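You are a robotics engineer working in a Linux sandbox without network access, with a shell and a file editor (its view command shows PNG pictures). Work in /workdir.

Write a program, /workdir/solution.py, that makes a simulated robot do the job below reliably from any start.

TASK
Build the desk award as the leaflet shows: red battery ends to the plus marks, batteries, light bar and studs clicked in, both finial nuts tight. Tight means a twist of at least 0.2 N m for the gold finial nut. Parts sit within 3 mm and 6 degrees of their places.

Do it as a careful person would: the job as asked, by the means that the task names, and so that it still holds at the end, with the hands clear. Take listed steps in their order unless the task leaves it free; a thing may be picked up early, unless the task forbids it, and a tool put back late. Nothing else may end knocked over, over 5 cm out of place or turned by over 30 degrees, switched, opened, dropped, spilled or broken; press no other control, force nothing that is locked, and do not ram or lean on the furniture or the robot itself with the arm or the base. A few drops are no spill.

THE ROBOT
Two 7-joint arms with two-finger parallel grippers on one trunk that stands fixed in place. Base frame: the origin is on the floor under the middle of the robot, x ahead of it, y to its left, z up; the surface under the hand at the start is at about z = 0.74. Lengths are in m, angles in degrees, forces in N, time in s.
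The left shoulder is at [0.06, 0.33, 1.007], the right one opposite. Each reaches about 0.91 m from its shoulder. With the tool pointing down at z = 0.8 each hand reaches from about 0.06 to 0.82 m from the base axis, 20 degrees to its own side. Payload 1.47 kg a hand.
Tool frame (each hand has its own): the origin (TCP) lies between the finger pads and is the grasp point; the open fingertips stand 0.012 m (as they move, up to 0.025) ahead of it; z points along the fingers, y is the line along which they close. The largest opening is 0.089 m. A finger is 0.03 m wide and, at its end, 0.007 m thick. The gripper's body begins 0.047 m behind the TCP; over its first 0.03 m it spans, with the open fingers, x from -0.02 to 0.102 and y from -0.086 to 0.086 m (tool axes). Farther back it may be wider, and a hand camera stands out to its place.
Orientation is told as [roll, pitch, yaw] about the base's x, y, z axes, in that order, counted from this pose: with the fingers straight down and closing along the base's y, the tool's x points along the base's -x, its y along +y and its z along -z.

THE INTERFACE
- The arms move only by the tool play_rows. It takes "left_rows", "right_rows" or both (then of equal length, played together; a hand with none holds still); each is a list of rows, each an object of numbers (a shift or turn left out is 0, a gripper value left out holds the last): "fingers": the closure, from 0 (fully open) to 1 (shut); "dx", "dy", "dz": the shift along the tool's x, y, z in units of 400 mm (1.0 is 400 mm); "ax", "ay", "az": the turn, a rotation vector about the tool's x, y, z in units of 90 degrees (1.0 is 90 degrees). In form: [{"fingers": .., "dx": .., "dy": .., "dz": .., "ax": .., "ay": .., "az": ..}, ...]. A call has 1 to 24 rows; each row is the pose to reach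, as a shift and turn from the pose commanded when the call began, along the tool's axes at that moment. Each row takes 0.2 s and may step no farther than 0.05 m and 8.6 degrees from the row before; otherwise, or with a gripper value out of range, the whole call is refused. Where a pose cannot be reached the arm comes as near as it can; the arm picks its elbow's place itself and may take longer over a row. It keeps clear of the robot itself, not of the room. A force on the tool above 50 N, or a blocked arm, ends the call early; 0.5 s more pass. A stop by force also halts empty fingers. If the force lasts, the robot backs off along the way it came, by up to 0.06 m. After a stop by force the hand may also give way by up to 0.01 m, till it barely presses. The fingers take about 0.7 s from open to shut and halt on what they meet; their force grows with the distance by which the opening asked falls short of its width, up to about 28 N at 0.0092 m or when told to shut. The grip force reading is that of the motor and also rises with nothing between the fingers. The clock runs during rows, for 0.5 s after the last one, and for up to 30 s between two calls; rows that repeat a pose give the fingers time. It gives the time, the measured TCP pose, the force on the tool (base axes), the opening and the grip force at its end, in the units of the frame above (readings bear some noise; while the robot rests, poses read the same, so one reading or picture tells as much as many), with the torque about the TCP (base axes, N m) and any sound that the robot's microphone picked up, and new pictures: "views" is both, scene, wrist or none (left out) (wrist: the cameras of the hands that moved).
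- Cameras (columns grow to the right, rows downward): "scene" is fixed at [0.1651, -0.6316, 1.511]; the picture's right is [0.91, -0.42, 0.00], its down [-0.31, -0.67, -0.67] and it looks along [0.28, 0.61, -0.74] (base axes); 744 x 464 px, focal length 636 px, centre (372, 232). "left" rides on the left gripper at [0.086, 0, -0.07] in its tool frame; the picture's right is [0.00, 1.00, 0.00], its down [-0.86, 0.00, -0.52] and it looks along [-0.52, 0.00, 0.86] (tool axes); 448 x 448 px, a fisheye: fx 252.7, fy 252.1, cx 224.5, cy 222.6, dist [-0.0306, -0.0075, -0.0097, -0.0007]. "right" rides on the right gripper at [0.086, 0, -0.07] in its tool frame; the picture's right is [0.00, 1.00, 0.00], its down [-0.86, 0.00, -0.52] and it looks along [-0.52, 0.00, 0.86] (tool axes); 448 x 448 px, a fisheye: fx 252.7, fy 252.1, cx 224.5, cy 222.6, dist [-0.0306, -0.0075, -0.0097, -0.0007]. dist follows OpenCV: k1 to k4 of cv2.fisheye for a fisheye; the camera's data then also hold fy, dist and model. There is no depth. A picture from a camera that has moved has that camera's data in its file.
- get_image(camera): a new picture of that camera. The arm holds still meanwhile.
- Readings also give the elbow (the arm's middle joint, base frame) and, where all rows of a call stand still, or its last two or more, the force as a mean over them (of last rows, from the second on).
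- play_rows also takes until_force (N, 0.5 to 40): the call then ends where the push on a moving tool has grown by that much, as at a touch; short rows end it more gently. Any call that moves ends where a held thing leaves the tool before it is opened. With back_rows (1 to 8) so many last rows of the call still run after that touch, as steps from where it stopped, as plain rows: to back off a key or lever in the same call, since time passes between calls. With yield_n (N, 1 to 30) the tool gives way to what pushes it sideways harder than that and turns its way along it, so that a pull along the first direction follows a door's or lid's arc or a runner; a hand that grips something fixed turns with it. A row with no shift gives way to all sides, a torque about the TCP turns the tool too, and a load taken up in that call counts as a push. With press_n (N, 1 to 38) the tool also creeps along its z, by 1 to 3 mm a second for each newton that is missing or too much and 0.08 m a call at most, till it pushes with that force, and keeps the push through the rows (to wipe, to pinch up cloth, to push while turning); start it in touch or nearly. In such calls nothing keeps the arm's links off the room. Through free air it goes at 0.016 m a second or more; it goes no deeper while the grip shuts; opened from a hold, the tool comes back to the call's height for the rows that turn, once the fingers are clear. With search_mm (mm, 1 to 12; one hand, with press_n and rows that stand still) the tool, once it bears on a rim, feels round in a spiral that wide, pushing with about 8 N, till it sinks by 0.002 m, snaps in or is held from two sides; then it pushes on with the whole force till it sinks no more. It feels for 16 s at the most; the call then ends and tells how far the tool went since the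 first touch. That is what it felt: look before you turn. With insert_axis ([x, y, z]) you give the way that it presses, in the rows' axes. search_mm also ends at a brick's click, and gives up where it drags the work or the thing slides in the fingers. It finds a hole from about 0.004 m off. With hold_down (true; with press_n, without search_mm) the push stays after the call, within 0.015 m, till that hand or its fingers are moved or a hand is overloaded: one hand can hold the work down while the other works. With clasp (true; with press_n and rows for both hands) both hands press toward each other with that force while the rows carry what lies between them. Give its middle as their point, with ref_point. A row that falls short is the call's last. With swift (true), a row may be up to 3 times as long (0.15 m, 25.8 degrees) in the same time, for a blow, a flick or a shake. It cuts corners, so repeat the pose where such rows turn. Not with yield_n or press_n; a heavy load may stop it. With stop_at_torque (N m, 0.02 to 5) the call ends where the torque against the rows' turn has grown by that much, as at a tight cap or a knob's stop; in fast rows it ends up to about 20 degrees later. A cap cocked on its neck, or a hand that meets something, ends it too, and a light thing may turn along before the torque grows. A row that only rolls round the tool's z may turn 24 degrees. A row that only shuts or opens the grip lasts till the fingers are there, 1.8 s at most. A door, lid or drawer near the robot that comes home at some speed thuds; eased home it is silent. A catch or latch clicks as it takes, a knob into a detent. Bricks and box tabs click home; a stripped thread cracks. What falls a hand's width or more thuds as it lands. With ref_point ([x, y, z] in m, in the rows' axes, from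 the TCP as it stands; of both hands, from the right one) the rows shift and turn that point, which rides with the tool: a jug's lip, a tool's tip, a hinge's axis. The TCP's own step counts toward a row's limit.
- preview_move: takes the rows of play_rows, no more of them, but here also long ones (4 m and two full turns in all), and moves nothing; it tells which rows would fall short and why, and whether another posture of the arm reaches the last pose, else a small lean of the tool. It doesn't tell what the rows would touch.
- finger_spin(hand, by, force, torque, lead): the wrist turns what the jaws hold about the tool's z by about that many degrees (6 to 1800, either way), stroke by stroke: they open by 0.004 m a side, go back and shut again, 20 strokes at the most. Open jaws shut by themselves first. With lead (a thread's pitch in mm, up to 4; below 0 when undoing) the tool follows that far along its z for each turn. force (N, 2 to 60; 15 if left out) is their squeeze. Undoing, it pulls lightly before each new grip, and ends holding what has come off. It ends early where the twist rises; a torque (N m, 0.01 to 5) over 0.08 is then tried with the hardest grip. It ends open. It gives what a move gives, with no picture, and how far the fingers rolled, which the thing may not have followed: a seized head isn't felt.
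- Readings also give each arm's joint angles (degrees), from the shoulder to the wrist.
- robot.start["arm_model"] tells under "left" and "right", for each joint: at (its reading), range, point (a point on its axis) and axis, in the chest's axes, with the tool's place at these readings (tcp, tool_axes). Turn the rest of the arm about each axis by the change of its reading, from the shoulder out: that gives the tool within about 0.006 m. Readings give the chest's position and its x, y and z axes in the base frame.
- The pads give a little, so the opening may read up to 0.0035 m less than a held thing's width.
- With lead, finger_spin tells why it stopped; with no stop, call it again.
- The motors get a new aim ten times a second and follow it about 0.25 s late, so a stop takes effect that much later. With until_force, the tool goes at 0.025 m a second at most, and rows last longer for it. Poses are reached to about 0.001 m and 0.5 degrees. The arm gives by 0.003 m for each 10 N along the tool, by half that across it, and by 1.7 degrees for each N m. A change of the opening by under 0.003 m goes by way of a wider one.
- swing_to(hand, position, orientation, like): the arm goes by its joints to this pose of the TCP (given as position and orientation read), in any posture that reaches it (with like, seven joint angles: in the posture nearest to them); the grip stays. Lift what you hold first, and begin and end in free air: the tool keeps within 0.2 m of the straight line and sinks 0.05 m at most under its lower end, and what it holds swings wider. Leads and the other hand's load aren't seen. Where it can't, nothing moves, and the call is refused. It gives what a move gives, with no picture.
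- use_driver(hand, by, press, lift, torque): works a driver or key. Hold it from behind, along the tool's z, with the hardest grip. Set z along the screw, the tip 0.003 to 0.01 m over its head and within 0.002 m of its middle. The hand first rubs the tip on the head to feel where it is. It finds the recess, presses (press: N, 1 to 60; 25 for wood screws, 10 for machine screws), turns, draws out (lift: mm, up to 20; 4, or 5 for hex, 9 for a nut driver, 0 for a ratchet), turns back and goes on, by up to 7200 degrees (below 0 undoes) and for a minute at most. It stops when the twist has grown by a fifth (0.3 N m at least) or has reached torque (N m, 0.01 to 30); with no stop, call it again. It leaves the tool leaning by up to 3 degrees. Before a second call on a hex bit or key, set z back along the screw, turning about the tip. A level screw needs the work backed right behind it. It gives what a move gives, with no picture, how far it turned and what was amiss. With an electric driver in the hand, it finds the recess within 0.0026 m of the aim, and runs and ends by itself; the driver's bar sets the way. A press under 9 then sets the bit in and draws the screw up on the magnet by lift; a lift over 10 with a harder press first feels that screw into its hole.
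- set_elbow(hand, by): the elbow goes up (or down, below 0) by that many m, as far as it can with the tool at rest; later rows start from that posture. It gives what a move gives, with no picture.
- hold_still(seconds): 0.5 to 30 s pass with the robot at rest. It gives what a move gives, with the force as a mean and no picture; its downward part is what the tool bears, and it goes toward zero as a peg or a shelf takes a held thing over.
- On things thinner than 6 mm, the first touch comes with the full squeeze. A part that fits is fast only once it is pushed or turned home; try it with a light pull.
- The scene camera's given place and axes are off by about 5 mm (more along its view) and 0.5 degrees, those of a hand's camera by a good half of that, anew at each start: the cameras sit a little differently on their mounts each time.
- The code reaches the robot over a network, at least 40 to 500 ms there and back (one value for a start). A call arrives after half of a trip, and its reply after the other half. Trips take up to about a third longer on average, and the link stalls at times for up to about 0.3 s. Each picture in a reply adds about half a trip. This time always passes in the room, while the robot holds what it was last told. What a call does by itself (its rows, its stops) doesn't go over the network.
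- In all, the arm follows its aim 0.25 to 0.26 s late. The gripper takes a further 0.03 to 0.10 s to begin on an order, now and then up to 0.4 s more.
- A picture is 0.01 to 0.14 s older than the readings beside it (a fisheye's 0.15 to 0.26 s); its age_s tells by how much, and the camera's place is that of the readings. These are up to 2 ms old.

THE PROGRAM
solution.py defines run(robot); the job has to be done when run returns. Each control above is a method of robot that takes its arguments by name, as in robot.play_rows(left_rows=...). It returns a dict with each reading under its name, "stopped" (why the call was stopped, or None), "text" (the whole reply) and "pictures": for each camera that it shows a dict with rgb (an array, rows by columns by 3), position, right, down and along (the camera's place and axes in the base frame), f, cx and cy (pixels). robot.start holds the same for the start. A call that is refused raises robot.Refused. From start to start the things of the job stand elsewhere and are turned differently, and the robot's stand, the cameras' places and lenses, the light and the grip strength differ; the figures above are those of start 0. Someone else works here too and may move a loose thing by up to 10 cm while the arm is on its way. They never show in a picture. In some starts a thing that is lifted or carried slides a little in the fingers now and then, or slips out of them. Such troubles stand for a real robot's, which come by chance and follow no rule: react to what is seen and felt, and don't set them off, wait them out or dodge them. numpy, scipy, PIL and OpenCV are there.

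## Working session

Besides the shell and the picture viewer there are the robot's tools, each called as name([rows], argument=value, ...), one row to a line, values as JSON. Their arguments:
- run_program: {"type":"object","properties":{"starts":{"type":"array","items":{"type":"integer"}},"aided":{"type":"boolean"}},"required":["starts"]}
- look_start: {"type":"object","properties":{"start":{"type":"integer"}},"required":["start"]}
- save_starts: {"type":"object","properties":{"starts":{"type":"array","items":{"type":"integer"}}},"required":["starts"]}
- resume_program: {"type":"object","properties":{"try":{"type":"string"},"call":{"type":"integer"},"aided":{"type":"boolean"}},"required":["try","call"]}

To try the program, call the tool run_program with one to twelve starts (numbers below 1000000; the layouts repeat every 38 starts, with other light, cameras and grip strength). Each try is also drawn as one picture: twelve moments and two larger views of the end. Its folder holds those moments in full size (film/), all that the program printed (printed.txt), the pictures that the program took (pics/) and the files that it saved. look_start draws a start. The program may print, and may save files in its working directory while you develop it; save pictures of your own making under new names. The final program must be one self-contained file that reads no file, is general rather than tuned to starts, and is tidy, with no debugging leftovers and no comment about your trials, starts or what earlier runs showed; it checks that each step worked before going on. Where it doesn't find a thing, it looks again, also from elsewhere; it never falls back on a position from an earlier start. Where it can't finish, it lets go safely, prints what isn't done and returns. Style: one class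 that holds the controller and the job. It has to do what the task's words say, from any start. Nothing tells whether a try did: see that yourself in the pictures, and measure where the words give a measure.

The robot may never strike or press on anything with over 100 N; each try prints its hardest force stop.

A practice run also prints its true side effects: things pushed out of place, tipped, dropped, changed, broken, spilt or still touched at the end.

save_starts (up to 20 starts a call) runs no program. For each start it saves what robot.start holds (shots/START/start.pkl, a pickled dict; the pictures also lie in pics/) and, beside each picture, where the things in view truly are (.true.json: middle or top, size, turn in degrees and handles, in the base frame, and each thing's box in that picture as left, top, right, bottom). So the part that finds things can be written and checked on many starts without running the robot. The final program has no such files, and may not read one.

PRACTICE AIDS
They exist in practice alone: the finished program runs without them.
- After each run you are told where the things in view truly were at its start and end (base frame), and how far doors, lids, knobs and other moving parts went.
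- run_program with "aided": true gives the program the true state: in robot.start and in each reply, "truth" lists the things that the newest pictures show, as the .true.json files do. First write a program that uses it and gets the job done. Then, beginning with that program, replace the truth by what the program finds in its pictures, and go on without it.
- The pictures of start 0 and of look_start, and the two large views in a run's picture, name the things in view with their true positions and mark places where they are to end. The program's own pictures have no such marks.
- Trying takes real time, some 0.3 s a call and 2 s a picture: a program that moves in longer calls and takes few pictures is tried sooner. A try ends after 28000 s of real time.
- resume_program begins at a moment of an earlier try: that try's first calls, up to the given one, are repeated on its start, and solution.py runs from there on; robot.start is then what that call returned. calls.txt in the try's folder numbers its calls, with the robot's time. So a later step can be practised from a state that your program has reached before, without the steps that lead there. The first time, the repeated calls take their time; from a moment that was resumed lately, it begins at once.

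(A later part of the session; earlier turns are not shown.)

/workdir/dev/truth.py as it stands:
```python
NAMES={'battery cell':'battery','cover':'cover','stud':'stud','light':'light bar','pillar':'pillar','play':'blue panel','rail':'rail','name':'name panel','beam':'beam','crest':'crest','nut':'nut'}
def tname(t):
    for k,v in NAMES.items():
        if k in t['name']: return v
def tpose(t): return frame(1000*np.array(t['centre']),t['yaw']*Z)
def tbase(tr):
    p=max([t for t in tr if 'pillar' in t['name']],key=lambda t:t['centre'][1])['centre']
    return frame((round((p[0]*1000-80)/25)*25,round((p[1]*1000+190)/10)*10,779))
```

```bash
cd /workdir && cat src/g_hold.py src/h_fit.py
```

```text
    # ------------------------------------------------------------ taking and setting down

    def study(self, step):
        """A plan for the step whose part has just been measured from close by."""
        for _ in range(4):
            self.seek(step[0])
            parts = [part for part in self.loose if part.name == step[0]]
            if not parts:
                raise RuntimeError('no %s is to be seen' % step[0])
            parts = [part for part in parts if self.sits(step, part, 12, 8)] or parts
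            plan = self.intent = self.plan(step, parts)
            if not plan:
                for part in parts:
                    self.review(self.views_over(part.pose[:3, 3]), part)
                continue
            self.use(plan.hand)
            views = self.close_views(plan.hand, plan.poses[0] @ plan.grip, plan.openings[0])
            self.review(views, plan.part)
            shift, turn = self.misfit(plan.part, plan.poses[0])
            as_thought = self.is_among(plan.part, self.loose) and length(shift) < 10 and turn < 25
            if as_thought and self.shows(views[-1], plan.part) and not (self.spots and self.missing()):
                relief = self.relief(plan.part)
                stops = [self.source(plan.part, relief), SimpleNamespace(**{**vars(plan.stops[1]), 'relief': relief})]
                if plan.rough:
                    plan = min(self.plan_rescue(plan.part, [plan.hand]), key=lambda plan: plan.cost, default=None)
                else:
                    plan = self.choose(plan.hand, plan.part, stops, plan.cost + 5)
                if plan:
                    plan.views, self.intent = views, plan
                    return plan
        raise RuntimeError('no way is seen to take the %s' % step[0])

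    def pick(self, plan):
        hand, part, tool = plan.hand, plan.part, plan.poses[0] @ plan.grip
        self.travel(hand, tool @ frame(-25 * Z), plan.openings[0])
        view = self.reach_round(plan)
        part.pose = self.twin_nearest(part, part.pose, plan.poses[0])
        if not self.shows(view, part):
            raise RuntimeError('the %s is not between the fingers' % part.name)
        self.fit_edges(part, plan.views + [view], FIRM, (3, 2, 1.5))
        self.grasp(plan)
        self.forget(part)

    def reach_round(self, plan):
        """Slides the open fingers gently round the part and returns a picture from there."""
        hand, tool = plan.hand, plan.poses[0] @ plan.grip
        reply = self.play(hand, [tool @ frame(-8 * Z), tool @ frame(-4 * Z), tool], stride=5, until_force=5)
        if reply['stopped'] and carry(inverse(self.tool(hand)), tool[:3, 3])[2] > 3.5:
            raise RuntimeError('the fingers meet something on their way to the %s' % plan.part.name)
        if not reply['stopped']:
            self.settle(hand, tool, 0.6)
        return self.look(hand)

    def grasp(self, plan):
        hand, part = plan.hand, plan.part
        self.play(hand, [self.tool(hand)] * 4, opening=0)
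        part.width = THINNEST if plan.rough else plan.width
        if not part.width - 4 < self.opening(hand) < plan.width + 2.5:
            raise RuntimeError('the fingers have not closed on the %s' % part.name)
        planned, seen = inverse(plan.grip), inverse(self.tool(hand)) @ part.pose
        part.grip = self.slid(planned, *(seen - planned)[[0, 2], 3], turn_of(seen @ plan.grip)[1])
        self.held[hand] = part

    def sweep(self, plan):
        """Pushes a part lightly along the mat with the fingertips; where it ends up has to be seen."""
        hand, (start, end) = plan.hand, (pose @ plan.grip for pose in plan.poses)
        self.travel(hand, start @ frame(-25 * Z), min(plan.openings))
        self.reach_round(plan)
        self.forget(plan.part, (plan.poses[0] + 2 * plan.poses[1])[:3, 3] / 3)
        self.play(hand, [moved(self.tool(hand), (end - start)[:3, 3])], stride=8, until_force=6)
        self.back_off(hand)

    def hand_over(self, step, offer):
        """Passes the held part to the other hand and returns that hand's plan."""
        giver, part, taking = offer.hand, offer.part, self.plan_taking(step, offer)
        if not taking:
            raise RuntimeError('the %s cannot be passed on' % part.name)
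        self.hover(giver, offer.poses[1], 0)
        self.settle(giver, offer.poses[1] @ inverse(part.grip), 0.6)
        tool = taking.poses[0] @ taking.grip
        try:
            self.travel(taking.hand, tool @ frame(-70 * Z), taking.openings[0])
            self.go(taking.hand, [tool @ frame(-25 * Z)] * 2, stride=15)
            part.pose = self.tool(giver) @ part.grip
            self.fit_edges(part, [self.reach_round(taking)], FIRM, (3, 2, 1.5))
            self.grasp(taking)
        except RuntimeError:
            self.withdraw(taking.hand, taking.openings[0])
            raise
        self.held[giver], self.intent, taking.views = None, taking, []
        taking.stops, taking.poses, taking.openings = ([each[1], each[-1]] for each in (taking.stops, taking.poses, taking.openings))
        self.withdraw(giver, offer.openings[1] + 8)
        return taking

    def withdraw(self, hand, opening):
        self.play(hand, [self.tool(hand)] * 4, opening)
        self.back_off(hand, 70)
        self.park(hand)

    @staticmethod
    def slid(grip, x, z, turn):
        """A part's pose in the hand after it has slid along the pads and turned on them."""
        return frame(grip[:3, 3] + (x, 0, z), turn * Y) @ moved(grip, -grip[:3, 3])

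    def has_lost(self, hand):
        return self.opening(hand) < self.held[hand].width - 4.5

    def feel_load(self, hand):
        if self.has_lost(hand):
            raise RuntimeError('the %s has slipped out' % self.held[hand].name)

    def gauge(self, hand, view):
        """Measures in a picture how the held part now sits between the fingers."""
        load, axes = self.held[hand], view.tool[:3, :3]
        self.feel_load(hand)
        load.pose = known = view.tool @ load.grip
        clues = self.clues([view], load.solid, load)

        def merit(poses, points):
            backed, _, filled = backing(load.solid, poses, clues, 2 * points)[:, 0]
            slides = (poses - known)[:, :3, 3] @ axes
            return backed / np.sqrt(filled + 50) * (1 - np.sum((slides / (40, 1, 70)) ** 2, 1))

        def jolt(poses, spread):
            grips, noise = inverse(view.tool) @ poses, self.random.normal(0, spread, (len(poses), 3))
            return view.tool @ np.array([self.slid(grip, *slide) for grip, slide in zip(grips, noise * (1, 1.5, 1.5))])

        likeliest = self.climb(jolt(np.tile(known, (300, 1, 1)), 3), merit, jolt, (1.2, 0.6))[0]
        firm, slipped = (SimpleNamespace(solid=load.solid, pose=pose) for pose in (known, likeliest))
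        self.fit_edges(firm, [view], (0.4, 1, 0.4, 0.3, 0.7, 0.5), (3, 2, 1.5), axes)
        self.fit_edges(slipped, [view], (2, 1, 4, 0.3, 4, 0.5), (4, 3, 2, 1.5), axes, prior=known)
        seen = inverse(view.tool) @ (slipped if slipped.fit > firm.fit + 0.1 else firm).pose
        load.grip = self.slid(load.grip, *(seen - load.grip)[[0, 2], 3], turn_of(seen @ inverse(load.grip))[1])

    def hover(self, hand, pose, height):
        """Brings the held part over a pose and measures its seat in the hand there."""
        self.gauge(hand, self.look(hand, moved(pose, height * Z) @ inverse(self.held[hand].grip)))

    def height_over(self, hand, pose):
        return (self.tool(hand) @ self.held[hand].grip - pose)[2, 3]

    def line_up(self, hand, pose, heights):
        """Brings the held part down over a pose in short steps, each of which makes up for the arm's last error."""
        for height in heights:
            if self.play(hand, [moved(pose, height * Z) @ inverse(self.held[hand].grip)], until_force=4)['stopped']:
                break
        self.feel_load(hand)

    def sink(self, hand, pose, edges=(0,), force=5):
        """Lowers the held part till it touches or is past a pose, slowly near the heights where it may meet an edge."""
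        here, poses = self.tool(hand), []
        start = height = self.height_over(hand, pose)
        while height > -4:
            height -= force / 2.5 if min(abs(height - 2 - edge) for edge in edges) < 5 else 5
            poses.append(moved(here, (height - start) * Z))
        if poses:
            self.play(hand, poses, until_force=force)

    def let_go(self, hand, opening):
        """Takes the push off the hand, opens it and returns the part, posed where it was held."""
        for _ in range(3):
            push = np.array(self.state[hand + '_wrist_force'])
            if length(push) > 3:
                self.play(hand, [moved(self.tool(hand), push * (0.1, 0.1, 0.35))] * 4)
        part, self.held[hand] = self.held[hand], None
        part.pose = self.tool(hand) @ part.grip
        self.loose.append(part)
        self.play(hand, [self.tool(hand)] * 4, opening)
        return part

    def back_off(self, hand, distance=45, **options):
        """Draws the empty hand back along its fingers."""
        return self.play(hand, [self.tool(hand) @ frame(-distance * Z)] * 3, stride=12, **options)

    def set_down(self, hand, pose, opening, height=25):
        self.hover(hand, pose, height)
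        self.line_up(hand, pose, (12, 7))
        self.sink(hand, pose, force=3)
        part = self.let_go(hand, opening)
        if self.kit[part.name].rights_itself:
            part.pose = self.settled(part, part.pose)
        self.back_off(hand)

    # ------------------------------------------------------------ fitting

    def press(self, hand, force, turn=0, **options):
        """Pushes straight down with this force, turning clockwise meanwhile if asked."""
        here = self.tool(hand)
        turned = frame(here[:3, 3], -turn * Z) @ moved(here, -here[:3, 3])
        down = [float(part) for part in -here[2, :3]]
        return self.play(hand, [here] * 5 + [turned] * 2, press_n=force, insert_axis=down, **options)

    def has_clicked(self):
        return self.heard.rfind('snap') > self.heard.rfind('pop')

    def place_of(self, step, part):
        return self.twin_nearest(part, self.goal(step), part.pose)

    def misfit(self, part, pose):
        """How far a part is shifted and turned from a pose, leaving aside turns that make no difference."""
        turn = turn_of(inverse(self.twin_nearest(part, pose, part.pose)) @ part.pose) * (1 - self.kit[part.name].spins)
        return (part.pose - pose)[:3, 3], np.abs(turn).max()

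    def sits(self, step, part, height, aside=4.5):
        """Whether a part is in its place, or straight over it by no more than this height."""
        shift, turn = self.misfit(part, self.goal(step))
        return length(shift[:2]) < aside and shift[2] < height and turn < 10

    def insert(self, step, plan):
        """Lowers the held part into its place, and starts afresh from above if it does not find the way in."""
        hand, seat, kind, entry = plan.hand, plan.poses[1], self.kit[step[0]], self.entry(step)
        taken = plan.part.grip
        for _ in range(2):
            self.hover(hand, seat, entry + 14)
            doubt = max(0, (plan.part.grip - taken)[2, 3])
            lower = self.slide_in if kind.in_grooves else self.edge_in if any(kind.rolls) else self.drop_in
            if lower(hand, seat, entry, doubt):
                return
            self.play(hand, [moved(self.tool(hand), (entry + 14 - self.height_over(hand, seat)) * Z)], stride=8)
        raise RuntimeError('the %s does not go in' % step[0])

    def drop_in(self, hand, seat, entry, doubt):
        """Lowers a part, feeling round where it meets an edge; it may be held higher than it seems by the doubt."""
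        load = self.held[hand]
        kind = self.kit[load.name]
        self.line_up(hand, seat, entry + np.array([11, 8, 6, 4]))
        for searches in range(4):
            fast = kind.clicks and self.has_clicked()
            guided = searches and 'sank' in (self.press(hand, 10, search_mm=2 + searches)['stopped'] or '')
            if length((self.tool(hand) @ load.grip - seat)[:2, 3]) > 7:
                break
            self.sink(hand, seat, (0, entry))
            if kind.clicks and self.height_over(hand, seat) < 8.5:
                self.press(hand, kind.clicks)
            if fast or self.height_over(hand, seat) + (0 if searches else doubt) <= kind.slack:
                return True
            if guided and not kind.clicks and self.height_over(hand, seat) <= kind.slack + 7:
                self.gauge(hand, self.look(hand))
                if self.height_over(hand, seat) <= kind.slack or searches > 1:
                    return True
        return kind.clicks and self.has_clicked()

    def edge_in(self, hand, seat, entry, doubt):
        """Dips the lower edge of a part that is held aslant into its slot, slides it up to the slot's wall, and lowers the rest."""
        downhill = unit(seat[:3, 2] * (1, 1, 0))
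        for along in (0, -1, 1, 0, -2, 2, -3, 3):
            self.line_up(hand, seat @ frame(along * X), entry + np.array([9, 7, 5, 4]))
            self.sink(hand, seat, (0, entry), 3)
            touch = self.height_over(hand, seat)
            if touch + doubt > 2.5:
                self.play(hand, [moved(self.tool(hand), 3.5 * downhill)], stride=0.5, until_force=2.5)
                self.sink(hand, seat, force=3.5)
            height = self.height_over(hand, seat)
            if self.has_clicked() or height + doubt < 3.2 or height < min(touch - 2.2, entry - 1):
                return True
        return False

    def slide_in(self, hand, seat, entry, doubt):
        """Lowers a long part into both grooves, too lightly to turn it between the pads.

        An end that meets a pillar shows in the wrist's torque, and the next try is made further from that pillar.
        """
        mouth, offset = moved(seat, entry * Z), np.zeros(3)
        self.line_up(hand, mouth, (11, 8))
        for sidestep in (0, 0, 1.5, 0, 0, -3, 0, 0, 0):
            self.line_up(hand, mouth @ frame(offset), (6, 4.5, 3))
            self.sink(hand, seat, (0, entry), 2.5)
            if self.height_over(hand, mouth) + doubt > -5:
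                self.press(hand, 3)
            if self.height_over(hand, mouth) + doubt < -5:
                self.sink(hand, seat, force=3.5)
                if self.height_over(hand, seat) + doubt > 1.8:
                    self.press(hand, 6)
                    self.sink(hand, seat, force=3.5)
                return self.height_over(hand, seat) < 13
            force, torque = (np.dot(self.state['%s_wrist_%s' % (hand, reading)], seat[:3, 1]) for reading in ('force', 'torque'))
            offset = np.clip(offset + (1.4 * np.sign(torque), sidestep + force / 2, 0), -3, 3)
        return False

    def push_home(self, hand, part):
        """Presses on a part with shut fingertips till it, or the light bar under it, clicks; returns pictures of it."""
        top = part.pose[:3, 3] + (carry(part.pose, part.solid.corners)[:, 2].max() - part.pose[2, 3] + tip_reach(0)) * Z
        stop = self.stop([], self.relief(part), 'fit')
        tools = [tool_pose(top, heading) for heading in range(0, 360, 10)]
        tool = min(tools, key=lambda tool: self.strain(hand, tool) + self.crowding(stop, tool, 0)[0])
        self.travel(hand, moved(tool, 12 * Z), 0)
        self.settle(hand, moved(tool, 6 * Z), 0.6)
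        self.play(hand, [moved(tool, -8 * Z)], stride=2.5, until_force=5)
        for force in (14, 22, 30):
            if not self.has_clicked():
                self.press(hand, force)
        self.back_off(hand, 25)
        return self.close_views(hand, tool, 40)

    def screw(self, hand, seat):
        """Runs the held nut down its rod and tightens it."""
        self.press(hand, 4, turn=50)
        turned = 0
        while turned < 3600:
            reply = self.call('finger_spin', hand=hand, by=600, force=15, torque=TIGHT, lead=THREAD_PITCH)
            turned += abs(reply.get('fingers rolled', 600))
            if 'rose to the torque' in (reply['stopped'] or ''):
                return
            if 'nothing' in (reply['stopped'] or ''):
                break
            here = self.tool(hand)
            self.settle(hand, tool_pose((*seat[:2, 3], here[2, 3]), heading_and_lean(here)[0]))
        raise RuntimeError('the nut does not tighten')

    def fit(self, step, plan):
        """Puts the part in its place unless it is there, makes it fast, and checks it."""
        hand, part, kind, views = plan.hand, plan.part, self.kit[step[0]], plan.views
        there = self.sits(step, part, kind.slack + (1.5 if kind.clicks else 0.4))
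        if not there or step[0] == 'nut':
            if not self.held[hand]:
                self.pick(plan)
            if not there:
                self.insert(step, plan)
            if step[0] == 'nut':
                self.screw(hand, plan.poses[1])
            self.let_go(hand, max(plan.openings[1], self.opening(hand)))
            tool = self.tool(hand)
            views = [self.look(hand), self.view_of(hand, self.back_off(hand, 40, views='wrist'))]
            views.insert(0, self.side_view(hand, tool, None))
        if (kind.clicks or kind.in_grooves) and not self.has_clicked():
            self.check(step, part, views, 7)
            views = self.push_home(hand, part)
            if kind.clicks and not self.has_clicked():
                raise RuntimeError('the %s does not click in' % step[0])
        self.check(step, part, views, 3 if kind.clicks else 2.2)
        self.forget(part)
        self.placed.append(part)
        self.intent = None

    def check(self, step, part, views, height):
        """Measures a part that has been let go and makes sure that it sits in its place, or no higher than this over it."""
        place = self.place_of(step, part)
        trials = [SimpleNamespace(solid=part.solid, pose=place @ shift) for shift in [frame()] + shifts(7)]
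        fits = [self.fit_edges(trial, views, (1.5, 1.5, 1.5, 2, 2, 2), (5, 4, 3, 2, 1.5), instead_of=part) for trial in trials]
        fits[0] += 0.15
        part.pose = trials[np.argmax(fits)].pose
        if not self.shows(views[-1], part) or not self.sits(step, part, height):
            raise RuntimeError('the %s does not sit in its place' % step[0])
```

```bash
cd /workdir && cat dev/epi_job.py && echo ------- && cat dev/devbase.py && echo ------- && cat dev/cl.py && echo ------- && cat tmp/t4.py
```

```text
def R(x,n=1): return str(np.round(np.array(x,float),n).tolist()).replace(' ','')
FULL=STEPS[:]
class Job(Dev):
    def true(s,name,pos):
        c=[t for t in s.truth or [] if tname(t)==name]
        if c:
            t=min(c,key=lambda t:length(1000*np.array(t['centre'])-pos)); return 1000*np.array(t['centre']),t
        return None,None
    def err(s,p,pose=None,axes=np.eye(3)):
        pose=p.pose if pose is None else pose
        c,t=s.true(p.name,pose[:3,3])
        return '' if t is None else 'err%s ty%d,%d'%(R((pose[:3,3]-c)@axes),t['yaw'],t['tilt'])
    def view_of(s,hand,reply):
        s.truth=reply.get('truth'); v=super().view_of(hand,reply)
        pickle.dump(dict(n=v.number,mount=s.mount,cast=s.cast,base=s.base.pose,loose=[(p.name,p.pose) for p in s.loose],placed=[(p.name,p.pose) for p in s.placed],held={h:p and (p.name,p.grip,p.width) for h,p in s.held.items()}),s.wf); s.wf.flush()
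        return v
    def T(s): return 't%d c%d v%d'%(s.state['t'],s.n,s.nv)
    def survey_views(s,*h): s.tag='survey'; return super().survey_views(*h)
    def base_views(s,h): s.tag='base'; return super().base_views(h)
    def views_over(s,spot): s.tag='over'; log('  over',R(spot,0),s.missing(),s.T()); return super().views_over(spot)
    def close_views(s,*a): s.tag='close'; return super().close_views(*a)
    def gather(s,views):
        n=len(s.loose); super().gather(views)
        for p in s.loose[n:]: log('  found',p.name,R(p.pose[:3,3],0),'y%d t%d s%.2f f%.2f'%(bearing(p.pose[:3,0]),slant(p.pose[:3,2]),p.share,p.fit))
        if s.missing(): log('  MISSING',s.missing())
    def search(s,name,views,old=None,decoy=None):
        f=super().search(name,views,old,decoy)
        if old: log('  re',name,*(('d'+R((f.pose-old.pose)[:3,3]),'y%d t%d s%.2f f%.2f'%(bearing(f.pose[:3,0]),slant(f.pose[:3,2]),f.share,f.fit),s.err(f)) if f else ('LOST',R(old.pose[:3,3],0))),'v%d'%s.nv)
        return f
    def carry_out(s,step):
        log('STEP',step[0],step[1][1],s.T(),'cpu%d'%time.process_time())
        if 'DROP' not in globals(): return super().carry_out(step)
        s.armed=s.rng.random()<DROP and not (step[0]=='cover' and len(s.placed)==0)
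        try: super().carry_out(step)
        except RuntimeError as e:
            log('  GIVEUP',e); s.recover()
            gone={'blue panel':('blue panel','rail','name panel'),'rail':('rail','name panel'),'cover':('cover','stud'),'beam':('beam','crest','nut'),'pillar':[x[0] for x in STEPS]}.get(step[0],())
            STEPS[len(s.placed):]=[x for x in STEPS[len(s.placed)+1:] if x[0] not in gone]; s.heard+=' snap'
    def pick(s,p):
        s.tag='pick'
        log('  plan',p.hand,p.stops[1].kind.replace('rest','relay'),'%.1f'%p.cost,R(p.poses[0][:3,3],0),'>',R(p.poses[1][:3,3],0),'lean',R([slant(-(q@p.grip)[:3,2]) for q in p.poses],0),'head',R([heading_and_lean(q@p.grip)[0] for q in p.poses],0),'grip',R(p.grip[:3,3],0),p.openings)
        super().pick(p); log('  held w%.1f'%s.opening(p.hand),R((p.part.grip-inverse(p.grip))[:3,3]),s.T())
    def hand_over(s,st,o):
        s.tag='pass'; t=super().hand_over(st,o)
        log('  passed w%.1f'%s.opening(t.hand),R((t.part.grip-inverse(t.grip))[:3,3]),'>',R(t.poses[1][:3,3],0),'grip',R(t.grip[:3,3],0),s.T()); return t
    def reach_round(s,p):
        try: return super().reach_round(p)
        finally:
            d=carry(inverse(s.tool(p.hand)),(p.poses[0]@p.grip)[:3,3])
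            if length(d)>1: log('  reach short',R(d),'F',R(s.state[p.hand+'_wrist_force'],0),'c%d'%s.n)
    def gauge(s,h,v):
        l=s.held[h]; g=l.grip; super().gauge(h,v); A=v.tool[:3,:3]
        log('  gauge',R([*(l.grip-g)[[0,2],3],turn_of(l.grip@inverse(g))[1]]),s.err(l,v.tool@g,A),'v%d'%v.number)
    def hover(s,*a): s.tag='hover'; super().hover(*a); s.tag='in'
    def sink(s,h,pose,*a,**k):
        super().sink(h,pose,*a,**k); s.seat_=pose
        log('  sink',R((s.tool(h)@s.held[h].grip-pose)[:3,3]),'F',R(s.state[h+'_wrist_force'],0),'c%d'%s.n)
    def press(s,h,f,**k):
        r=super().press(h,f,**k)
        log('  press',f,k or '',R((s.tool(h)@s.held[h].grip-s.seat_)[:3,3]) if s.held[h] else R(s.tool(h)[:3,3]),'F',R(s.state[h+'_wrist_force'],0),'M',R(s.state[h+'_wrist_torque'][:2],2),'c%d'%s.n); return r
    def check(s,step,p,views,hh):
        try: super().check(step,p,views,hh)
        finally:
            c,t=s.true(p.name,p.pose[:3,3]); g=s.place_of(step,p)
            log('  check',R((p.pose-g)[:3,3]),R(turn_of(p.pose@inverse(g)),0),'f%.2f s%.2f'%(s.fit_edges(SimpleNamespace(solid=p.solid,pose=p.pose),views,FIRM,(1.5,),instead_of=p),(lambda b,t:b/(t+30))(*s.colours_for(p,views[-1]))),'' if t is None else 'TRUE%s y%d t%d'%(R(c-(s.base.pose@frame(step[1]))[:3,3]),t['yaw'],t['tilt']),'v%d'%s.nv)
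    def follow_base(s,h): s.tag='base'; p=s.base.pose; super().follow_base(h); log('  base',R((s.base.pose-p)[:3,3]),s.T())
    def let_go(s,h,o):
        n=s.n; f=s.state[h+'_wrist_force']; p=super().let_go(h,o)
        if s.n>n+1: log('  eased',s.n-n-1,R(f,0),R(s.state[h+'_wrist_force'],0))
        return p
    def note(s,step,e): log('  SETBACK',str(e)[:140],s.T())
    armed=False
    def missing(s):
        keep=STEPS[:]; STEPS[:]=FULL
        try: return super().missing()
        finally: STEPS[:]=keep
    def call(s,control,**k):
        h=[h for h in HANDS if s.held[h] and len(k.get(h+'_rows',()))>=5]
        if s.armed and h and s.tag=='hover':
            h=h[0]; rows=k[h+'_rows']; s.armed=False; j=1 if s.rng.random()<.15 else int(s.rng.integers(1,max(2,len(rows)-2)))
            rows=[dict(r,fingers=float(max(0,1-(s.held[h].width+16)/WIDEST))) if i>=j else r for i,r in enumerate(rows[:j+4])]
            s.call('play_rows',**{h+'_rows':rows}); s.play(h,[s.tool(h)]*4,0); log('  DROP row',j,'of',len(k[h+'_rows']))
            return dict(s.state,stopped='FORCED: left the tool')
        r=AwardBuilder.call(s,control,**k); s.n+=1; st=r['stopped'] or ''
        x=[str(r[a]) if a=='heard' else '%s=%s'%(a[:50],str(r[a])[:150]) for a in r if a in('heard','fingers rolled') or control!='set_elbow' and ('out of reach' in a or 'short' in a)]
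        if x or st and 'as was asked' not in st: log('   >>',s.n,st.split(';')[0][-70:],*x,*([R(s.tool(k['hand'])[:3,3]),s.state[k['hand']+'_orientation']] if control=='finger_spin' else []))
        return r
def run(robot):
    import gc
    n=int(os.getcwd().split('start')[-1].split('_')[0])
    if globals().get('ONLY'): STEPS[:]=[STEPS[k] for k in (ONLY(n) if callable(ONLY) else ONLY)]
    b=Job(robot); b.rng=np.random.default_rng(n); b.wf=open('world.pkl','wb')
    if 'RES' in globals():
        f=open('/workdir/runs/%03d_start%d/world.pkl'%RES[:2],'rb')
        for _ in range(RES[2]+1): w=pickle.load(f)
        b.mount,b.cast,b.base.pose=w['mount'],w['cast'],w['base']
        mk=lambda n,p:SimpleNamespace(name=n,solid=b.kit[n].solid,pose=p)
        b.loose=[mk(*x) for x in w['loose']]; b.placed=[mk(*x) for x in w['placed']]
        b.survey=lambda:None; b.heard='snap'
        if 'UPTO' in globals(): STEPS[UPTO:]=[]
    try:
        if 'EXP' in globals(): exec(open('/workdir/dev/exp_%s.py'%EXP).read(),globals()); experiment(b)
        else: b.build()
    except Exception: log(traceback.format_exc()); raise
    log('END',len(b.placed),b.T(),'cpu%d'%time.process_time())
-------

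import os, pickle, time, traceback
exec(open('/workdir/dev/truth.py').read())
LOG=open('log.txt','w')
def log(*a):
    LOG.write(' '.join(str(np.round(x,1).tolist()) if isinstance(x,(np.ndarray,np.floating,float)) else str(x) for x in a)+'\n'); LOG.flush()
class Dev(AwardBuilder):
    def __init__(s,robot):
        s.n=0; s.tag=''; s.nv=0; s.vf=open('views.pkl','wb'); s.truth=robot.start.get('truth')
        s.number=int(os.getcwd().split('start')[-1].split('_')[0])
        super().__init__(robot)
    def call(s,control,**k):
        s.n+=1
        r=super().call(control,**k)
        extra={a:v for a,v in r.items() if not a.startswith(('left_','right_','chest','left j','right j','stopped')) and a not in ('text','t','truth','pictures','taken','stops so far','head pan, tilt')}
        if extra or r['stopped'] and 'as was asked' not in r['stopped']: log('   >>',s.n,control,(r['stopped'] or '')[:110],str(extra)[:260])
        return r
    def view_of(s,hand,reply):
        v=super().view_of(hand,reply); v.number=s.nv; s.nv+=1
        d={k:x for k,x in v.__dict__.items() if k not in('smooth','odds','masks')}; d.update(rgb=cv2.imencode('.png',v.rgb,[cv2.IMWRITE_PNG_COMPRESSION,1])[1],tag=s.tag,call=s.n,truth=reply.get('truth'),joints=s.state[hand+'_joint angles'],t=s.state['t'])
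        v.truth=reply.get('truth')
        pickle.dump(d,s.vf); s.vf.flush()
        return v
-------
# offline access to a clean run's pictures
exec(open('/workdir/dev/ld.py').read()); import json
_v=pickles('/workdir/runs/025_start312/views.pkl')[0] if not os.path.exists('/workdir/tmp/c2t.npy') else None
if _v: np.save('/workdir/tmp/c2t.npy',inverse(_v['nominal'])@_v['tool'])
C2T=np.load('/workdir/tmp/c2t.npy')
def cfiles(run,st): return sorted(f for f in glob.glob('/workdir/runs/%03d_start%d/pics/*.png'%(run,st)) if 'scene' not in f)
def cview(b,run,st,i,opening=88):
    f=cfiles(run,st)[i]; p=json.load(open(f[:-3]+'json')); p['rgb']=cv2.imread(f)[...,::-1]; hand=f.split('_')[-1][:-4]
    b.tool=lambda h:np.eye(4); b.opening=lambda h:opening
    v=b.view_of(hand,{'pictures':{hand:p}}); v.tool=v.nominal@C2T; return v
def cworld(run,st):
    b=builder(); path='/workdir/tmp/cw_%d_%d.pkl'%(run,st)
    if not os.path.exists(path):
        b.base.pose=None; V=[cview(b,run,st,i) for i in range(2,18)]
        b.cast={h:mat_tint([v for v in V[:10] if v.hand==h]) for h in HANDS}; f=b.find_base(V[:10]); b.aim(V)
        g=b.fit_edges(b.base,V,(10,10,.1,.01,.01,1),(9,8,7,6,5,4,3,2,2,1.5,1.5),mounts=True); print('base fit %.2f %.2f'%(f,g))
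        pickle.dump((b.cast,b.mount,b.base.pose),open(path,'wb'))
    b.cast,b.mount,b.base.pose=pickle.load(open(path,'rb')); return b
def place(b,n): b.placed=[SimpleNamespace(name=s[0],solid=b.kit[s[0]].solid,pose=b.goal(s)) for s in STEPS[:n]]
-------
exec(open('/workdir/dev/cl.py').read())
b=cworld(26,327); place(b,14)
b.loose=[]; f=b.search('crest',[cview(b,26,327,i,24) for i in (136,137)]); b.loose=[f]
f.pose=b.search('crest',[cview(b,26,327,i,24) for i in (140,141)],f).pose; print(f.pose.round(2))
v=cview(b,26,327,142,24); print('used grip',(inverse(f.pose)@v.tool).round(2),v.tool.round(2),sep='\n')
def show(p):
    t=p.poses[0]@p.grip
    print(p.hand,p.stops[1].kind,'%.1f'%p.cost,'w',p.width,'grip',p.grip[:3,3].round(),p.grip[:3,2].round(2),'lean %d'%slant(-t[:3,2]),'askew %d'%length(turn_of(inverse(b.twin_nearest(f,f.pose,p.poses[0]))@p.poses[0])),p.openings,'rest tilt %d'%slant(p.poses[1][:3,2]))
t0=time.time(); show(b.plan(STEPS[14],[f])); print(time.time()-t0)
for p in b.plan_shift(f): show(p)
```

```bash
cd /workdir && cat src/d_look.py src/f_find.py
```

```text
    # ------------------------------------------------------------ taking pictures

    def view_of(self, hand, reply):
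        picture = reply['pictures'][hand]
        u, _, vt = np.linalg.svd(np.array([picture['right'], picture['down'], picture['along']], float).T)
        pose = frame(1000 * np.array(picture['position']))
        pose[:3, :3] = u @ vt
        rgb = np.array(picture['rgb'], np.uint8)
        view = SimpleNamespace(
            hand=hand, rgb=rgb, smooth=cv2.GaussianBlur(rgb.astype(np.float32), (0, 0), 0.6), odds=None, masks={},
            nominal=pose, tool=self.tool(hand), opening=self.opening(hand), focal=np.array([picture['f'], picture['fy']]),
            centre=np.array([picture['cx'], picture['cy']]) - 0.5, bend=np.array(picture['dist']))
        self.aim([view])
        return view

    def look(self, hand, pose=None, opening=None):
        """A picture of the hand's camera, from this tool pose or from where the hand stands."""
        if pose is None:
            return self.view_of(hand, self.go(hand, [self.tool(hand)] * 2, views='wrist'))
        return self.view_of(hand, self.travel(hand, pose, opening, views='wrist'))

    @staticmethod
    def camera_at(position, heading, pitch=0):
        """The tool pose that has its camera at this place; at a pitch of 31 the camera looks straight down."""
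        tool = tool_pose((0, 0, 0), heading) @ frame(turn=pitch * Y)
        return moved(tool, position - carry(tool, CAMERA))

    def raised(self, hand, tool, relief, opening=None):
        """The pose, lifted as far as it takes to keep hand and load well clear of everything."""
        return moved(tool, -min(0, leeway(relief[-1:], carry(tool, self.outline(hand, opening)))[0]) * Z)

    def survey_views(self, hand, ahead=0):
        """Pictures of the half of the bench on this hand's side."""
        self.use(hand)
        side = SIDE[hand]
        return [self.look(hand, self.camera_at(np.array([x + ahead, y * side, 1090]), heading * side, pitch), WIDEST)
                for x, y, heading, pitch in ((300, 470, 90, 5), (390, 400, 0, 10), (520, 380, 0, 22), (510, 130, 0, 22), (370, 130, 0, 15))]

    def base_views(self, hand):
        """Pictures of the base from three sides and two heights, which show how the camera sits on the hand."""
        self.use(hand)
        middle, relief, views = self.base.pose[:3, 3], self.relief(), []
        outward = bearing(middle - SHOULDER[hand])
        for heading, height, back in ((outward - 105, 1030, 50), (0, 915, 20), (outward + 105, 1030, 50)):
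            for nearer in range(0, 200, 20):
                place = middle + carry(frame(turn=heading * Z), back * X) - carry(frame(turn=outward * Z), nearer * X)
                tool = self.raised(hand, self.camera_at(np.array([*place[:2], height]), heading), relief)
                if self.strain(hand, tool) < 3:
                    views.append(self.look(hand, tool))
                    break
        return views

    def side_view(self, hand, tool, opening):
        """A picture of what lies at a tool pose, from the side of the way in."""
        relief = self.relief()
        hover = self.raised(hand, tool @ frame(-45 * Z), relief, opening)
        level = frame(turn=heading_and_lean(tool)[0] * Z)
        asides = [self.raised(hand, moved(hover, carry(level, shift)), relief, opening)
                  for shift in ((-50, 75, 15), (-50, -75, 15), (0, 85, 15), (0, -85, 15), (-70, 0, 10), (40, 50, 25), (40, -50, 25))]
        aside = min(enumerate(asides), key=lambda pair: pair[0] / 4 + pair[1][2, 3] / 30 + self.strain(hand, pair[1]))[1]
        return self.look(hand, aside, opening)

    def close_views(self, hand, tool, opening):
        """Two pictures of what lies at a tool pose: one from the side, one from just short of it."""
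        hover = self.raised(hand, tool @ frame(-45 * Z), self.relief(), opening)
        return [self.side_view(hand, tool, opening), self.look(hand, hover, opening)]

    def views_over(self, spot):
        """Pictures of a spot from three sides, from high enough to clear a part that has fallen on the pillars."""
        hand = HANDS[int(spot[1] < 0)]
        self.use(hand)
        relief, views = self.relief(), []
        height = 1070 if len(self.placed) > 7 and length((spot - self.base.pose[:3, 3])[:2]) < 200 else 1010
        for around_z in (0, 120, 240):
            place = np.clip(spot + carry(frame(turn=around_z * Z), 75 * X), (300, -560, height), (700, 560, height))
            outward = bearing(place - SHOULDER[hand])
            tools = [self.raised(hand, self.camera_at(place, outward + twist, 15), relief, WIDEST) for twist in (0, -50, 50)]
            tool = min(tools, key=lambda tool: self.strain(hand, tool) + carry(inverse(tool), spot)[0] / -100)
            if np.isfinite(self.strain(hand, tool)):
                views.append(self.look(hand, tool, WIDEST))
        return views or self.survey_views(hand)

    # ------------------------------------------------------------ finding things

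    def climb(self, poses, merit, jolt, spreads):
        """Betters the best of the poses by ever smaller random jolts and returns the winner with its merit."""
        merits = merit(poses, 50)
        order = np.argsort(-merits)[:300]
        cells = np.column_stack([poses[order, :2, 3] / 30, np.abs(poses[order, 2, :3]) * 0.8, poses[order, :2, 0] * 1.4]).round()
        poses = poses[order[np.sort(np.unique(cells, axis=0, return_index=True)[1])]]
        for number, spread in enumerate(spreads):
            lines = poses[:max(1, round(14 * 0.68 ** number))]
            brood = np.repeat(lines[:, None], 40 if number < 3 else 60, 1)
            brood[:, 1:] = jolt(brood[:, 1:].reshape(-1, 4, 4), spread).reshape(len(lines), -1, 4, 4)
            merits = merit(brood.reshape(-1, 4, 4), 60 + 25 * number).reshape(len(lines), -1)
            poses = brood[range(len(lines)), merits.argmax(1)][np.argsort(-merits.max(1))]
        return poses[0], merits.max()

    def jolted(self, poses, solid, spread, freedom):
        """The poses, shifted and turned at random along some of the free axes, their points moving by about the spread."""
        noise = self.random.normal(0, spread, (len(poses), 6)) * (self.random.random((len(poses), 6)) < freedom)
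        axes = poses[:, :3, :3]
        levers = np.sqrt(np.sum(np.diff(solid.bounds, axis=0) ** 2 * (1 - axes ** 2), -1) / 8)
        jolted = moved(poses, noise[:, :3])
        jolted[:, :3, :3] = Rotation.from_rotvec(noise[:, 3:] / levers).as_matrix() @ axes
        return jolted

    def resting_height(self, solid, poses):
        """The height of the middle at which the solid, posed so, touches what is under it."""
        points = carry(poses, np.vstack([solid.corners, solid.edge[::len(solid.edge) // 50]]))
        return poses[..., 2, 3] + (self.support(points) - points[..., 2]).max(-1)

    def guesses(self, solid, clues, count, near):
        """Random resting poses of a solid that put it on pixels of its main colour."""
        colour = np.bincount(solid.colours).argmax()
        eyes, lines = [], []
        for view, odds, _ in clues:
            patches = np.uint8(odds[colour] > 50).reshape(len(view.rgb), -1)
            pixels = np.argwhere(cv2.erode(patches, np.ones((3, 3), np.uint8)))[:, ::-1]
            lines.append(sight_lines(view, pixels[::1 + len(pixels) // 2000]))
            eyes.append(np.tile(view.pose[:3, 3], (len(lines[-1]), 1)))
        eyes, lines = np.vstack(eyes), np.vstack(lines)
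        hits = eyes + lines * (MAT_TOP + 15 - eyes[:, 2:]) / lines[:, 2:].clip(None, -0.3)
        useful = np.flatnonzero((lines[:, 2] < -0.3) & near(hits, 60))
        if len(useful) < 20:
            return np.zeros((0, 4, 4))
        _, cells, crowds = np.unique((hits[useful, :2] // 25) @ (1000, 1), return_inverse=True, return_counts=True)
        chances = np.minimum(1, 40 / crowds[cells])
        drawn = self.random.choice(useful, count, p=chances / chances.sum())
        sides = Rotation.from_rotvec(np.outer([0] * 5 + [90, -90, 180], X).tolist() + [90 * Y, -90 * Y], degrees=True)
        turns = Rotation.from_rotvec(np.outer(self.random.uniform(0, 2 * np.pi, count), Z)) * sides[self.random.integers(0, 10, count)]
        poses = np.tile(np.eye(4), (count, 1, 1))
        poses[:, :3, :3] = turns.as_matrix()
        spots = turns.apply(solid.skin[self.random.choice(np.flatnonzero(solid.colours == colour), count)])
        floors = self.support(eyes[drawn] + lines[drawn] * (BASE_TOP + 5 - eyes[drawn, 2:]) / lines[drawn, 2:])
        heights = np.maximum(floors, MAT_TOP - 2) - carry(poses, solid.corners)[..., 2].min(1) + spots[:, 2]
        poses[:, :3, 3] = eyes[drawn] + lines[drawn] * ((heights - eyes[drawn, 2]) / lines[drawn, 2])[:, None] - spots
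        poses[:, 2, 3] = self.resting_height(solid, poses)
        return poses

    def search(self, name, views, old=None, decoy=None):
        """The likeliest place of a part in the pictures, anywhere or close to where it was known to be, or None."""
        solid = self.kit[name].solid
        clues = self.clues(views, solid, old)

        def near(points, slack=0):
            x, y = (points[..., k] - self.base.pose[k, 3] for k in (0, 1))
            on_bench = (x > -265) & (x < 300) & (y > -580) & (y < 460)
            if decoy:
                return on_bench & (length(points - decoy.pose[:3, 3]) > 50)
            if old:
                return on_bench & (length((points - old.pose[:3, 3])[..., :2]) < 12 + solid.bounds[1, 0] + slack)
            return on_bench

        def merit(poses, points):
            lying = np.abs(poses[:, 2, :3]).argmax(1)
            lift = poses[:, 2, 3] - self.support(poses[:, :3, 3]) - np.diff(solid.bounds, axis=0)[0, lying] / 2
            likely = np.exp(-0.015 * lift.clip(0)) * np.interp(poses[:, 2, 2], (-1, 0, 0.7), (0.8, 0.95, 1))
            backed, _, filled = np.sum(backing(solid, poses, clues, points), 1)
            return backed / np.sqrt(filled + 50) * np.where(backed > 0, likely, 1) - 1e3 * ~near(poses[:, :3, 3])

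        def jolt(poses, spread):
            lift = (poses[:, 2, 3] - self.resting_height(solid, poses)) * self.random.integers(0, 2, len(poses))
            poses = self.jolted(poses, solid, spread, (0.7, 0.7, 0, 0.3, 0.3, 0.6))
            lift += self.random.normal(0, spread, len(poses)) * (self.random.random(len(poses)) < 0.15)
            poses[:, 2, 3] = self.resting_height(solid, poses) + lift.clip(0)
            return poses

        starts, poses = [old.pose] if old else [], self.guesses(solid, clues, 1500 if old else 4000, near)
        if len(poses):
            starts.append(self.climb(poses, merit, jolt, (7, 5, 4, 3, 2.5, 2, 1.5, 1.2, 1, 0.7))[0])
            starts += self.tumbled(name, starts[-1], merit)
        step = STEPS[len(self.placed)]
        if step[0] == name and near(self.goal(step)[:3, 3]):
            starts += [moved(self.goal(step), height * Z) for height in (0, 7)]
        trials = [trial for start in starts for trial in self.variants(name, start, views, old)]
        if not trials:
            return None
        for _ in range(2):
            best = max(trials, key=lambda trial: trial.support)
            if len(views) < 6 and 0.3 < best.fit < 0.65:
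                trials += self.variants(name, self.propped(best, views, old), views, old)
        poses = np.array([trial.pose for trial in trials])
        backed, _, filled = backing(solid, poses, clues, 600)
        scores = 200 * backed.sum(0) / np.sqrt((filled.sum(0) + 10) * (filled.sum(0).max() + 10)) + 10 * poses[:, 2, 2]
        scores[0] += 22 * bool(old)
        best = np.argmax(scores + [trial.support for trial in trials])
        find = self.right_way_up(trials[best], views, old)
        find.merit, find.share = merit(poses[best, None], 400)[0], np.sort(backed[:, best] / (filled[:, best] + 10))[-2:].mean()
        return find

    def tumbled(self, name, pose, merit):
        """The likeliest poses near this one for each tilt at which a part that looks much the same from all sides may lie."""
        kind, poses = self.kit[name], []
        middle = kind.solid.skin.mean(0)
        for tilt, sector in itertools.product(kind.tumbles, (0, 120, 240)):
            trials = np.array([frame(turn=(sector + yaw) * Z) @ frame(turn=tilt * X) for yaw in range(120)])
            trials = moved(trials, carry(pose, middle) - carry(trials, middle) + self.random.normal(0, 2, (120, 3)))
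            trials[:, 2, 3] = self.resting_height(kind.solid, trials)
            poses.append(trials[merit(trials, 200).argmax()])
        return poses

    def propped(self, find, views, old):
        """The pose near a find that fits its edges best if one side of it rests on something."""
        place, views = find.pose[:3, 3], self.facing(views, find.pose)
        leans = [frame(place, tilt * np.append(axis, 0)) for axis in circle(1, sides=8)
                 for tilt in self.random.uniform((4, 14, 28), (14, 28, 50))]
        poses = np.array(leans) @ moved(find.pose, -place)
        poses[:, 2, 3] = self.resting_height(find.solid, poses)
        trials = [SimpleNamespace(solid=find.solid, pose=pose) for pose in [*poses, *moved(poses[::3], 9 * Z)]]
        for trial in trials:
            self.fit_edges(trial, views, (4, 4, 6, 6, 6, 5), (7, 5, 3, 2), instead_of=old)
        return max(trials, key=lambda trial: trial.support).pose

    @staticmethod
    def facing(views, pose):
        return [view for view in views if length(project(view, pose[:3, 3]) - view.centre) < 280]

    def right_way_up(self, find, views, old):
        """Tells by its marks which way up a part lies; failing those it stands upright or has tipped off the mat's front edge."""
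        kind, start = self.kit[find.name], find.pose
        if kind.flips:
            find.pose = max((start @ flip for flip in kind.flips),
                            key=lambda pose: self.marking(kind, pose, views) + 0.4 * pose[2, 2] ** 3 - 0.2 * pose[0, 2])
            if find.pose[:3, 2] @ start[:3, 2] < 0.9:
                self.fit_edges(find, views, find.spread, (2, 1.5), instead_of=old)
        return find

    def marking(self, kind, pose, views):
        """Positive where a picture shows a part's marks as this pose has them, negative where all that face them don't."""
        verdicts = []
        for view, face in itertools.product(views, kind.marks):
            eye, points = view.pose[:3, 3], carry(pose, face.points.reshape(-1, 3)).reshape(face.points.shape)
            pixels = project(view, points)
            seen = in_picture(view, pixels).all(0) & ~hidden([own_hand(view)], points[0], eye)
            if unit(eye - pose[:3, 3]) @ pose[:3, :3] @ face.normal > 0.3 and seen.mean() > 0.5:
                blue = np.log(sample(view.smooth, pixels[:, seen])[..., 2] + 12)
                verdicts.append(face.weight * np.clip(np.median(blue[1:].min(0) - blue[0]) / face.contrast - 1, -1, 1))
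        return max(verdicts, default=0)

    def variants(self, name, pose, views, old):
        """Fits of a part's edges from near a pose, set level if that fits as well, in each way that fills the same room."""
        def fitted(start, spread, reaches):
            trial = SimpleNamespace(name=name, solid=solid, pose=start, spread=spread)
            self.fit_edges(trial, views, spread, reaches, instead_of=old)
            return trial

        solid, views = self.kit[name].solid, self.facing(views, pose)
        best = fitted(pose, (3, 3, 2, 6, 6, 6), (3, 2.5, 2, 1.5))
        level = self.settled(best, best.pose)
        corners = carry(level, solid.corners)
        apart = np.abs(corners - carry(best.pose, solid.corners))[:, 2].max()
        if apart < 10:
            flat = fitted(level, (3, 3, 0.15, 0.1, 0.1, 5), (4, 3, 2, 1.5))
            steady = corners[:, 2].min() < self.support(level[:3, 3]) + 1
            if flat.fit > best.fit - steady * (0.3 if apart < 4 and flat.fit > 0.5 else 0.1):
                best = flat
        return [fitted(best.pose @ guise, best.spread, (2, 1.5)) for guise in self.kit[name].guises]

    def missing(self):
        """The kinds of part of which fewer are known than the award needs."""
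        known = [part.name for part in self.loose + self.placed + [load for load in self.held.values() if load]]
        return [name for name in self.kit if known.count(name) < sum(step[0] == name for step in STEPS)]

    def gather(self, views):
        """Searches the pictures for the missing parts; where two claim the same spot, the better backed one gets it."""
        finds, second_looks = {}, [False, True]
        while True:
            finds.update({name: self.search(name, views) for name in self.missing() if name not in finds})
            coloured = [find for find in finds.values() if find and find.share > 0.4]
            sound = [find for find in coloured if find.fit > 0.45]
            if sound:
                best = finds.pop(max(sound, key=lambda find: find.merit * find.fit).name)
                self.loose.append(best)
                room = carry(best.pose, best.solid.edge[::3])
                finds = {name: find for name, find in finds.items()
                         if not find or length(room[:, None] - carry(find.pose, find.solid.edge[::9])).min() > 12}
            elif coloured and second_looks:
                elsewhere = second_looks.pop(0)
                finds.update({find.name: self.search(find.name, views, decoy=find if elsewhere else None) for find in coloured})
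            else:
                return

    def forget(self, part, spot=None):
        """Takes a part off the map; a spot tells where to look for it again."""
        self.loose = [other for other in self.loose if other is not part]
        self.spots += [] if spot is None else [spot.copy()]

    def review(self, views, wanted=None):
        """Measures the wanted part, and any that the pictures contradict, anew, and looks for missing ones."""
        for part in sorted(self.loose, key=lambda part: part is not wanted):
            if part is not wanted:
                offsets = [length(project(view, part.pose[:3, 3]) - view.centre) for view in views]
                backed, told = self.colours_for(part, views[np.argmin(offsets)]) if min(offsets) < 200 else (0, 0)
                if told < 150 or backed > 0:
                    continue
            find = self.search(part.name, views, part)
            if find and find.share > -0.1 and find.fit > 0.3 and find.share + find.fit > 0.65:
                part.pose = find.pose
            else:
                self.forget(part, part.pose[:3, 3])
        self.gather(views)

    def colours_for(self, part, view):
        """The pixels of a picture that speak for a part less those against it, and all that tell anything."""
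        return backing(part.solid, part.pose[None], self.clues([view], part.solid, part), 400)[:2, 0, 0]

    def shows(self, view, part):
        """Whether a picture's edges and colours bear out that a part is where it is thought to be."""
        backed, told = self.colours_for(part, view)
        trial = SimpleNamespace(solid=part.solid, pose=part.pose)
        return self.fit_edges(trial, [view], FIRM, (3, 2, 1.5), instead_of=part) + 0.25 * backed / (told + 30) > 0.5

    def find_base(self, views):
        solid = self.base.solid
        clues = self.clues(views, solid)
        poses = np.array([frame((x, y, BASE_TOP)) for x in range(330, 700, 12) for y in range(-220, 260, 12)])
        self.base.pose = self.climb(
            poses, lambda poses, points: backing(solid, poses, clues, 2 * points)[0].sum(0),
            lambda poses, spread: self.jolted(poses, solid, spread, (1, 1, 0, 0, 0, 0.3)), (6, 4, 3, 2, 1.5, 1))[0]
        return self.fit_edges(self.base, views, (10, 10, 0.1, 0.01, 0.01, 2), (6, 5, 4, 3, 2, 1.5), mounts=True)
```

```bash
cd /workdir && sed -n 455,490p runs/026_start327/calls.txt | cut -c1-200; cat runs/026_start327/printed.txt; cat tmp/t4.py | head -3; ls runs/026_start327
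```

```text
455 993.8 s play_rows
456 995.1 s set_elbow
457 1000.5 s play_rows
458 1002.2 s play_rows
459 1005.9 s play_rows
460 1011.2 s play_rows
461 1020.5 s play_rows
462 1022.9 s play_rows
463 1025.2 s play_rows
464 1030.1 s play_rows
465 1031.9 s play_rows
466 1032.9 s play_rows
467 1034.4 s play_rows
468 1036.2 s play_rows
469 1038.8 s play_rows
470 1042.5 s play_rows
471 1047.8 s play_rows
472 1056.0 s play_rows
Setback with the name panel: stopped in row 7 (left hand): the held thing left the tool
Setback with the crest: the crest does not sit in its place
Setback with the crest: the crest is not between the fingers
Setback with the crest: the crest is not between the fingers
Setback with the crest: Non-positive determinant (left-handed or null coordinate frame) in rotation matrix 0: [[0. 0. 0.]
 [0. 0. 0.]
 [0. 0. 0.]].
Setback with the crest: Non-positive determinant (left-handed or null coordinate frame) in rotation matrix 0: [[0. 0. 0.]
 [0. 0. 0.]
 [0. 0. 0.]].
Setback with the crest: Non-positive determinant (left-handed or null coordinate frame) in rotation matrix 0: [[0. 0. 0.]
 [0. 0. 0.]
 [0. 0. 0.]].
Setback with the crest: Non-positive determinant (left-handed or null coordinate frame) in rotation matrix 0: [[0. 0. 0.]
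 [0. 0. 0.]
 [0. 0. 0.]].
Setback with the crest: Non-positive determinant (left-handed or null coordinate frame) in rotation matrix 0: [[0. 0. 0.]
 [0. 0. 0.]
 [0. 0. 0.]].
Setback with the crest: Non-positive determinant (left-handed or null coordinate frame) in rotation matrix 0: [[0. 0. 0.]
 [0. 0. 0.]
 [0. 0. 0.]].
Setback with the crest: Non-positive determinant (left-handed or null coordinate frame) in rotation matrix 0: [[0. 0. 0.]
 [0. 0. 0.]
 [0. 0. 0.]].
Setback with the crest: Non-positive determinant (left-handed or null coordinate frame) in rotation matrix 0: [[0. 0. 0.]
 [0. 0. 0.]
 [0. 0. 0.]].
Setback with the crest: Non-positive determinant (left-handed or null coordinate frame) in rotation matrix 0: [[0. 0. 0.]
 [0. 0. 0.]
 [0. 0. 0.]].
Setback with the crest: Non-positive determinant (left-handed or null coordinate frame) in rotation matrix 0: [[0. 0. 0.]
 [0. 0. 0.]
 [0. 0. 0.]].
Setback with the crest: Non-positive determinant (left-handed or null coordinate frame) in rotation matrix 0: [[0. 0. 0.]
 [0. 0. 0.]
 [0. 0. 0.]].
Setback with the crest: Non-positive determinant (left-handed or null coordinate frame) in rotation matrix 0: [[0. 0. 0.]
 [0. 0. 0.]
 [0. 0. 0.]].
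Setback with the crest: Non-positive determinant (left-handed or null coordinate frame) in rotation matrix 0: [[0. 0. 0.]
 [0. 0. 0.]
 [0. 0. 0.]].
Stopped: Non-positive determinant (left-handed or null coordinate frame) in rotation matrix 0: [[0. 0. 0.]
 [0. 0. 0.]
 [0. 0. 0.]].. Not done: crest, nut, nut.
exec(open('/workdir/dev/cl.py').read())
b=cworld(26,327); place(b,14)
b.loose=[]; f=b.search('crest',[cview(b,26,327,i,24) for i in (136,137)]); b.loose=[f]
calls.txt
film
film.png
pics
printed.txt
solution.py
```

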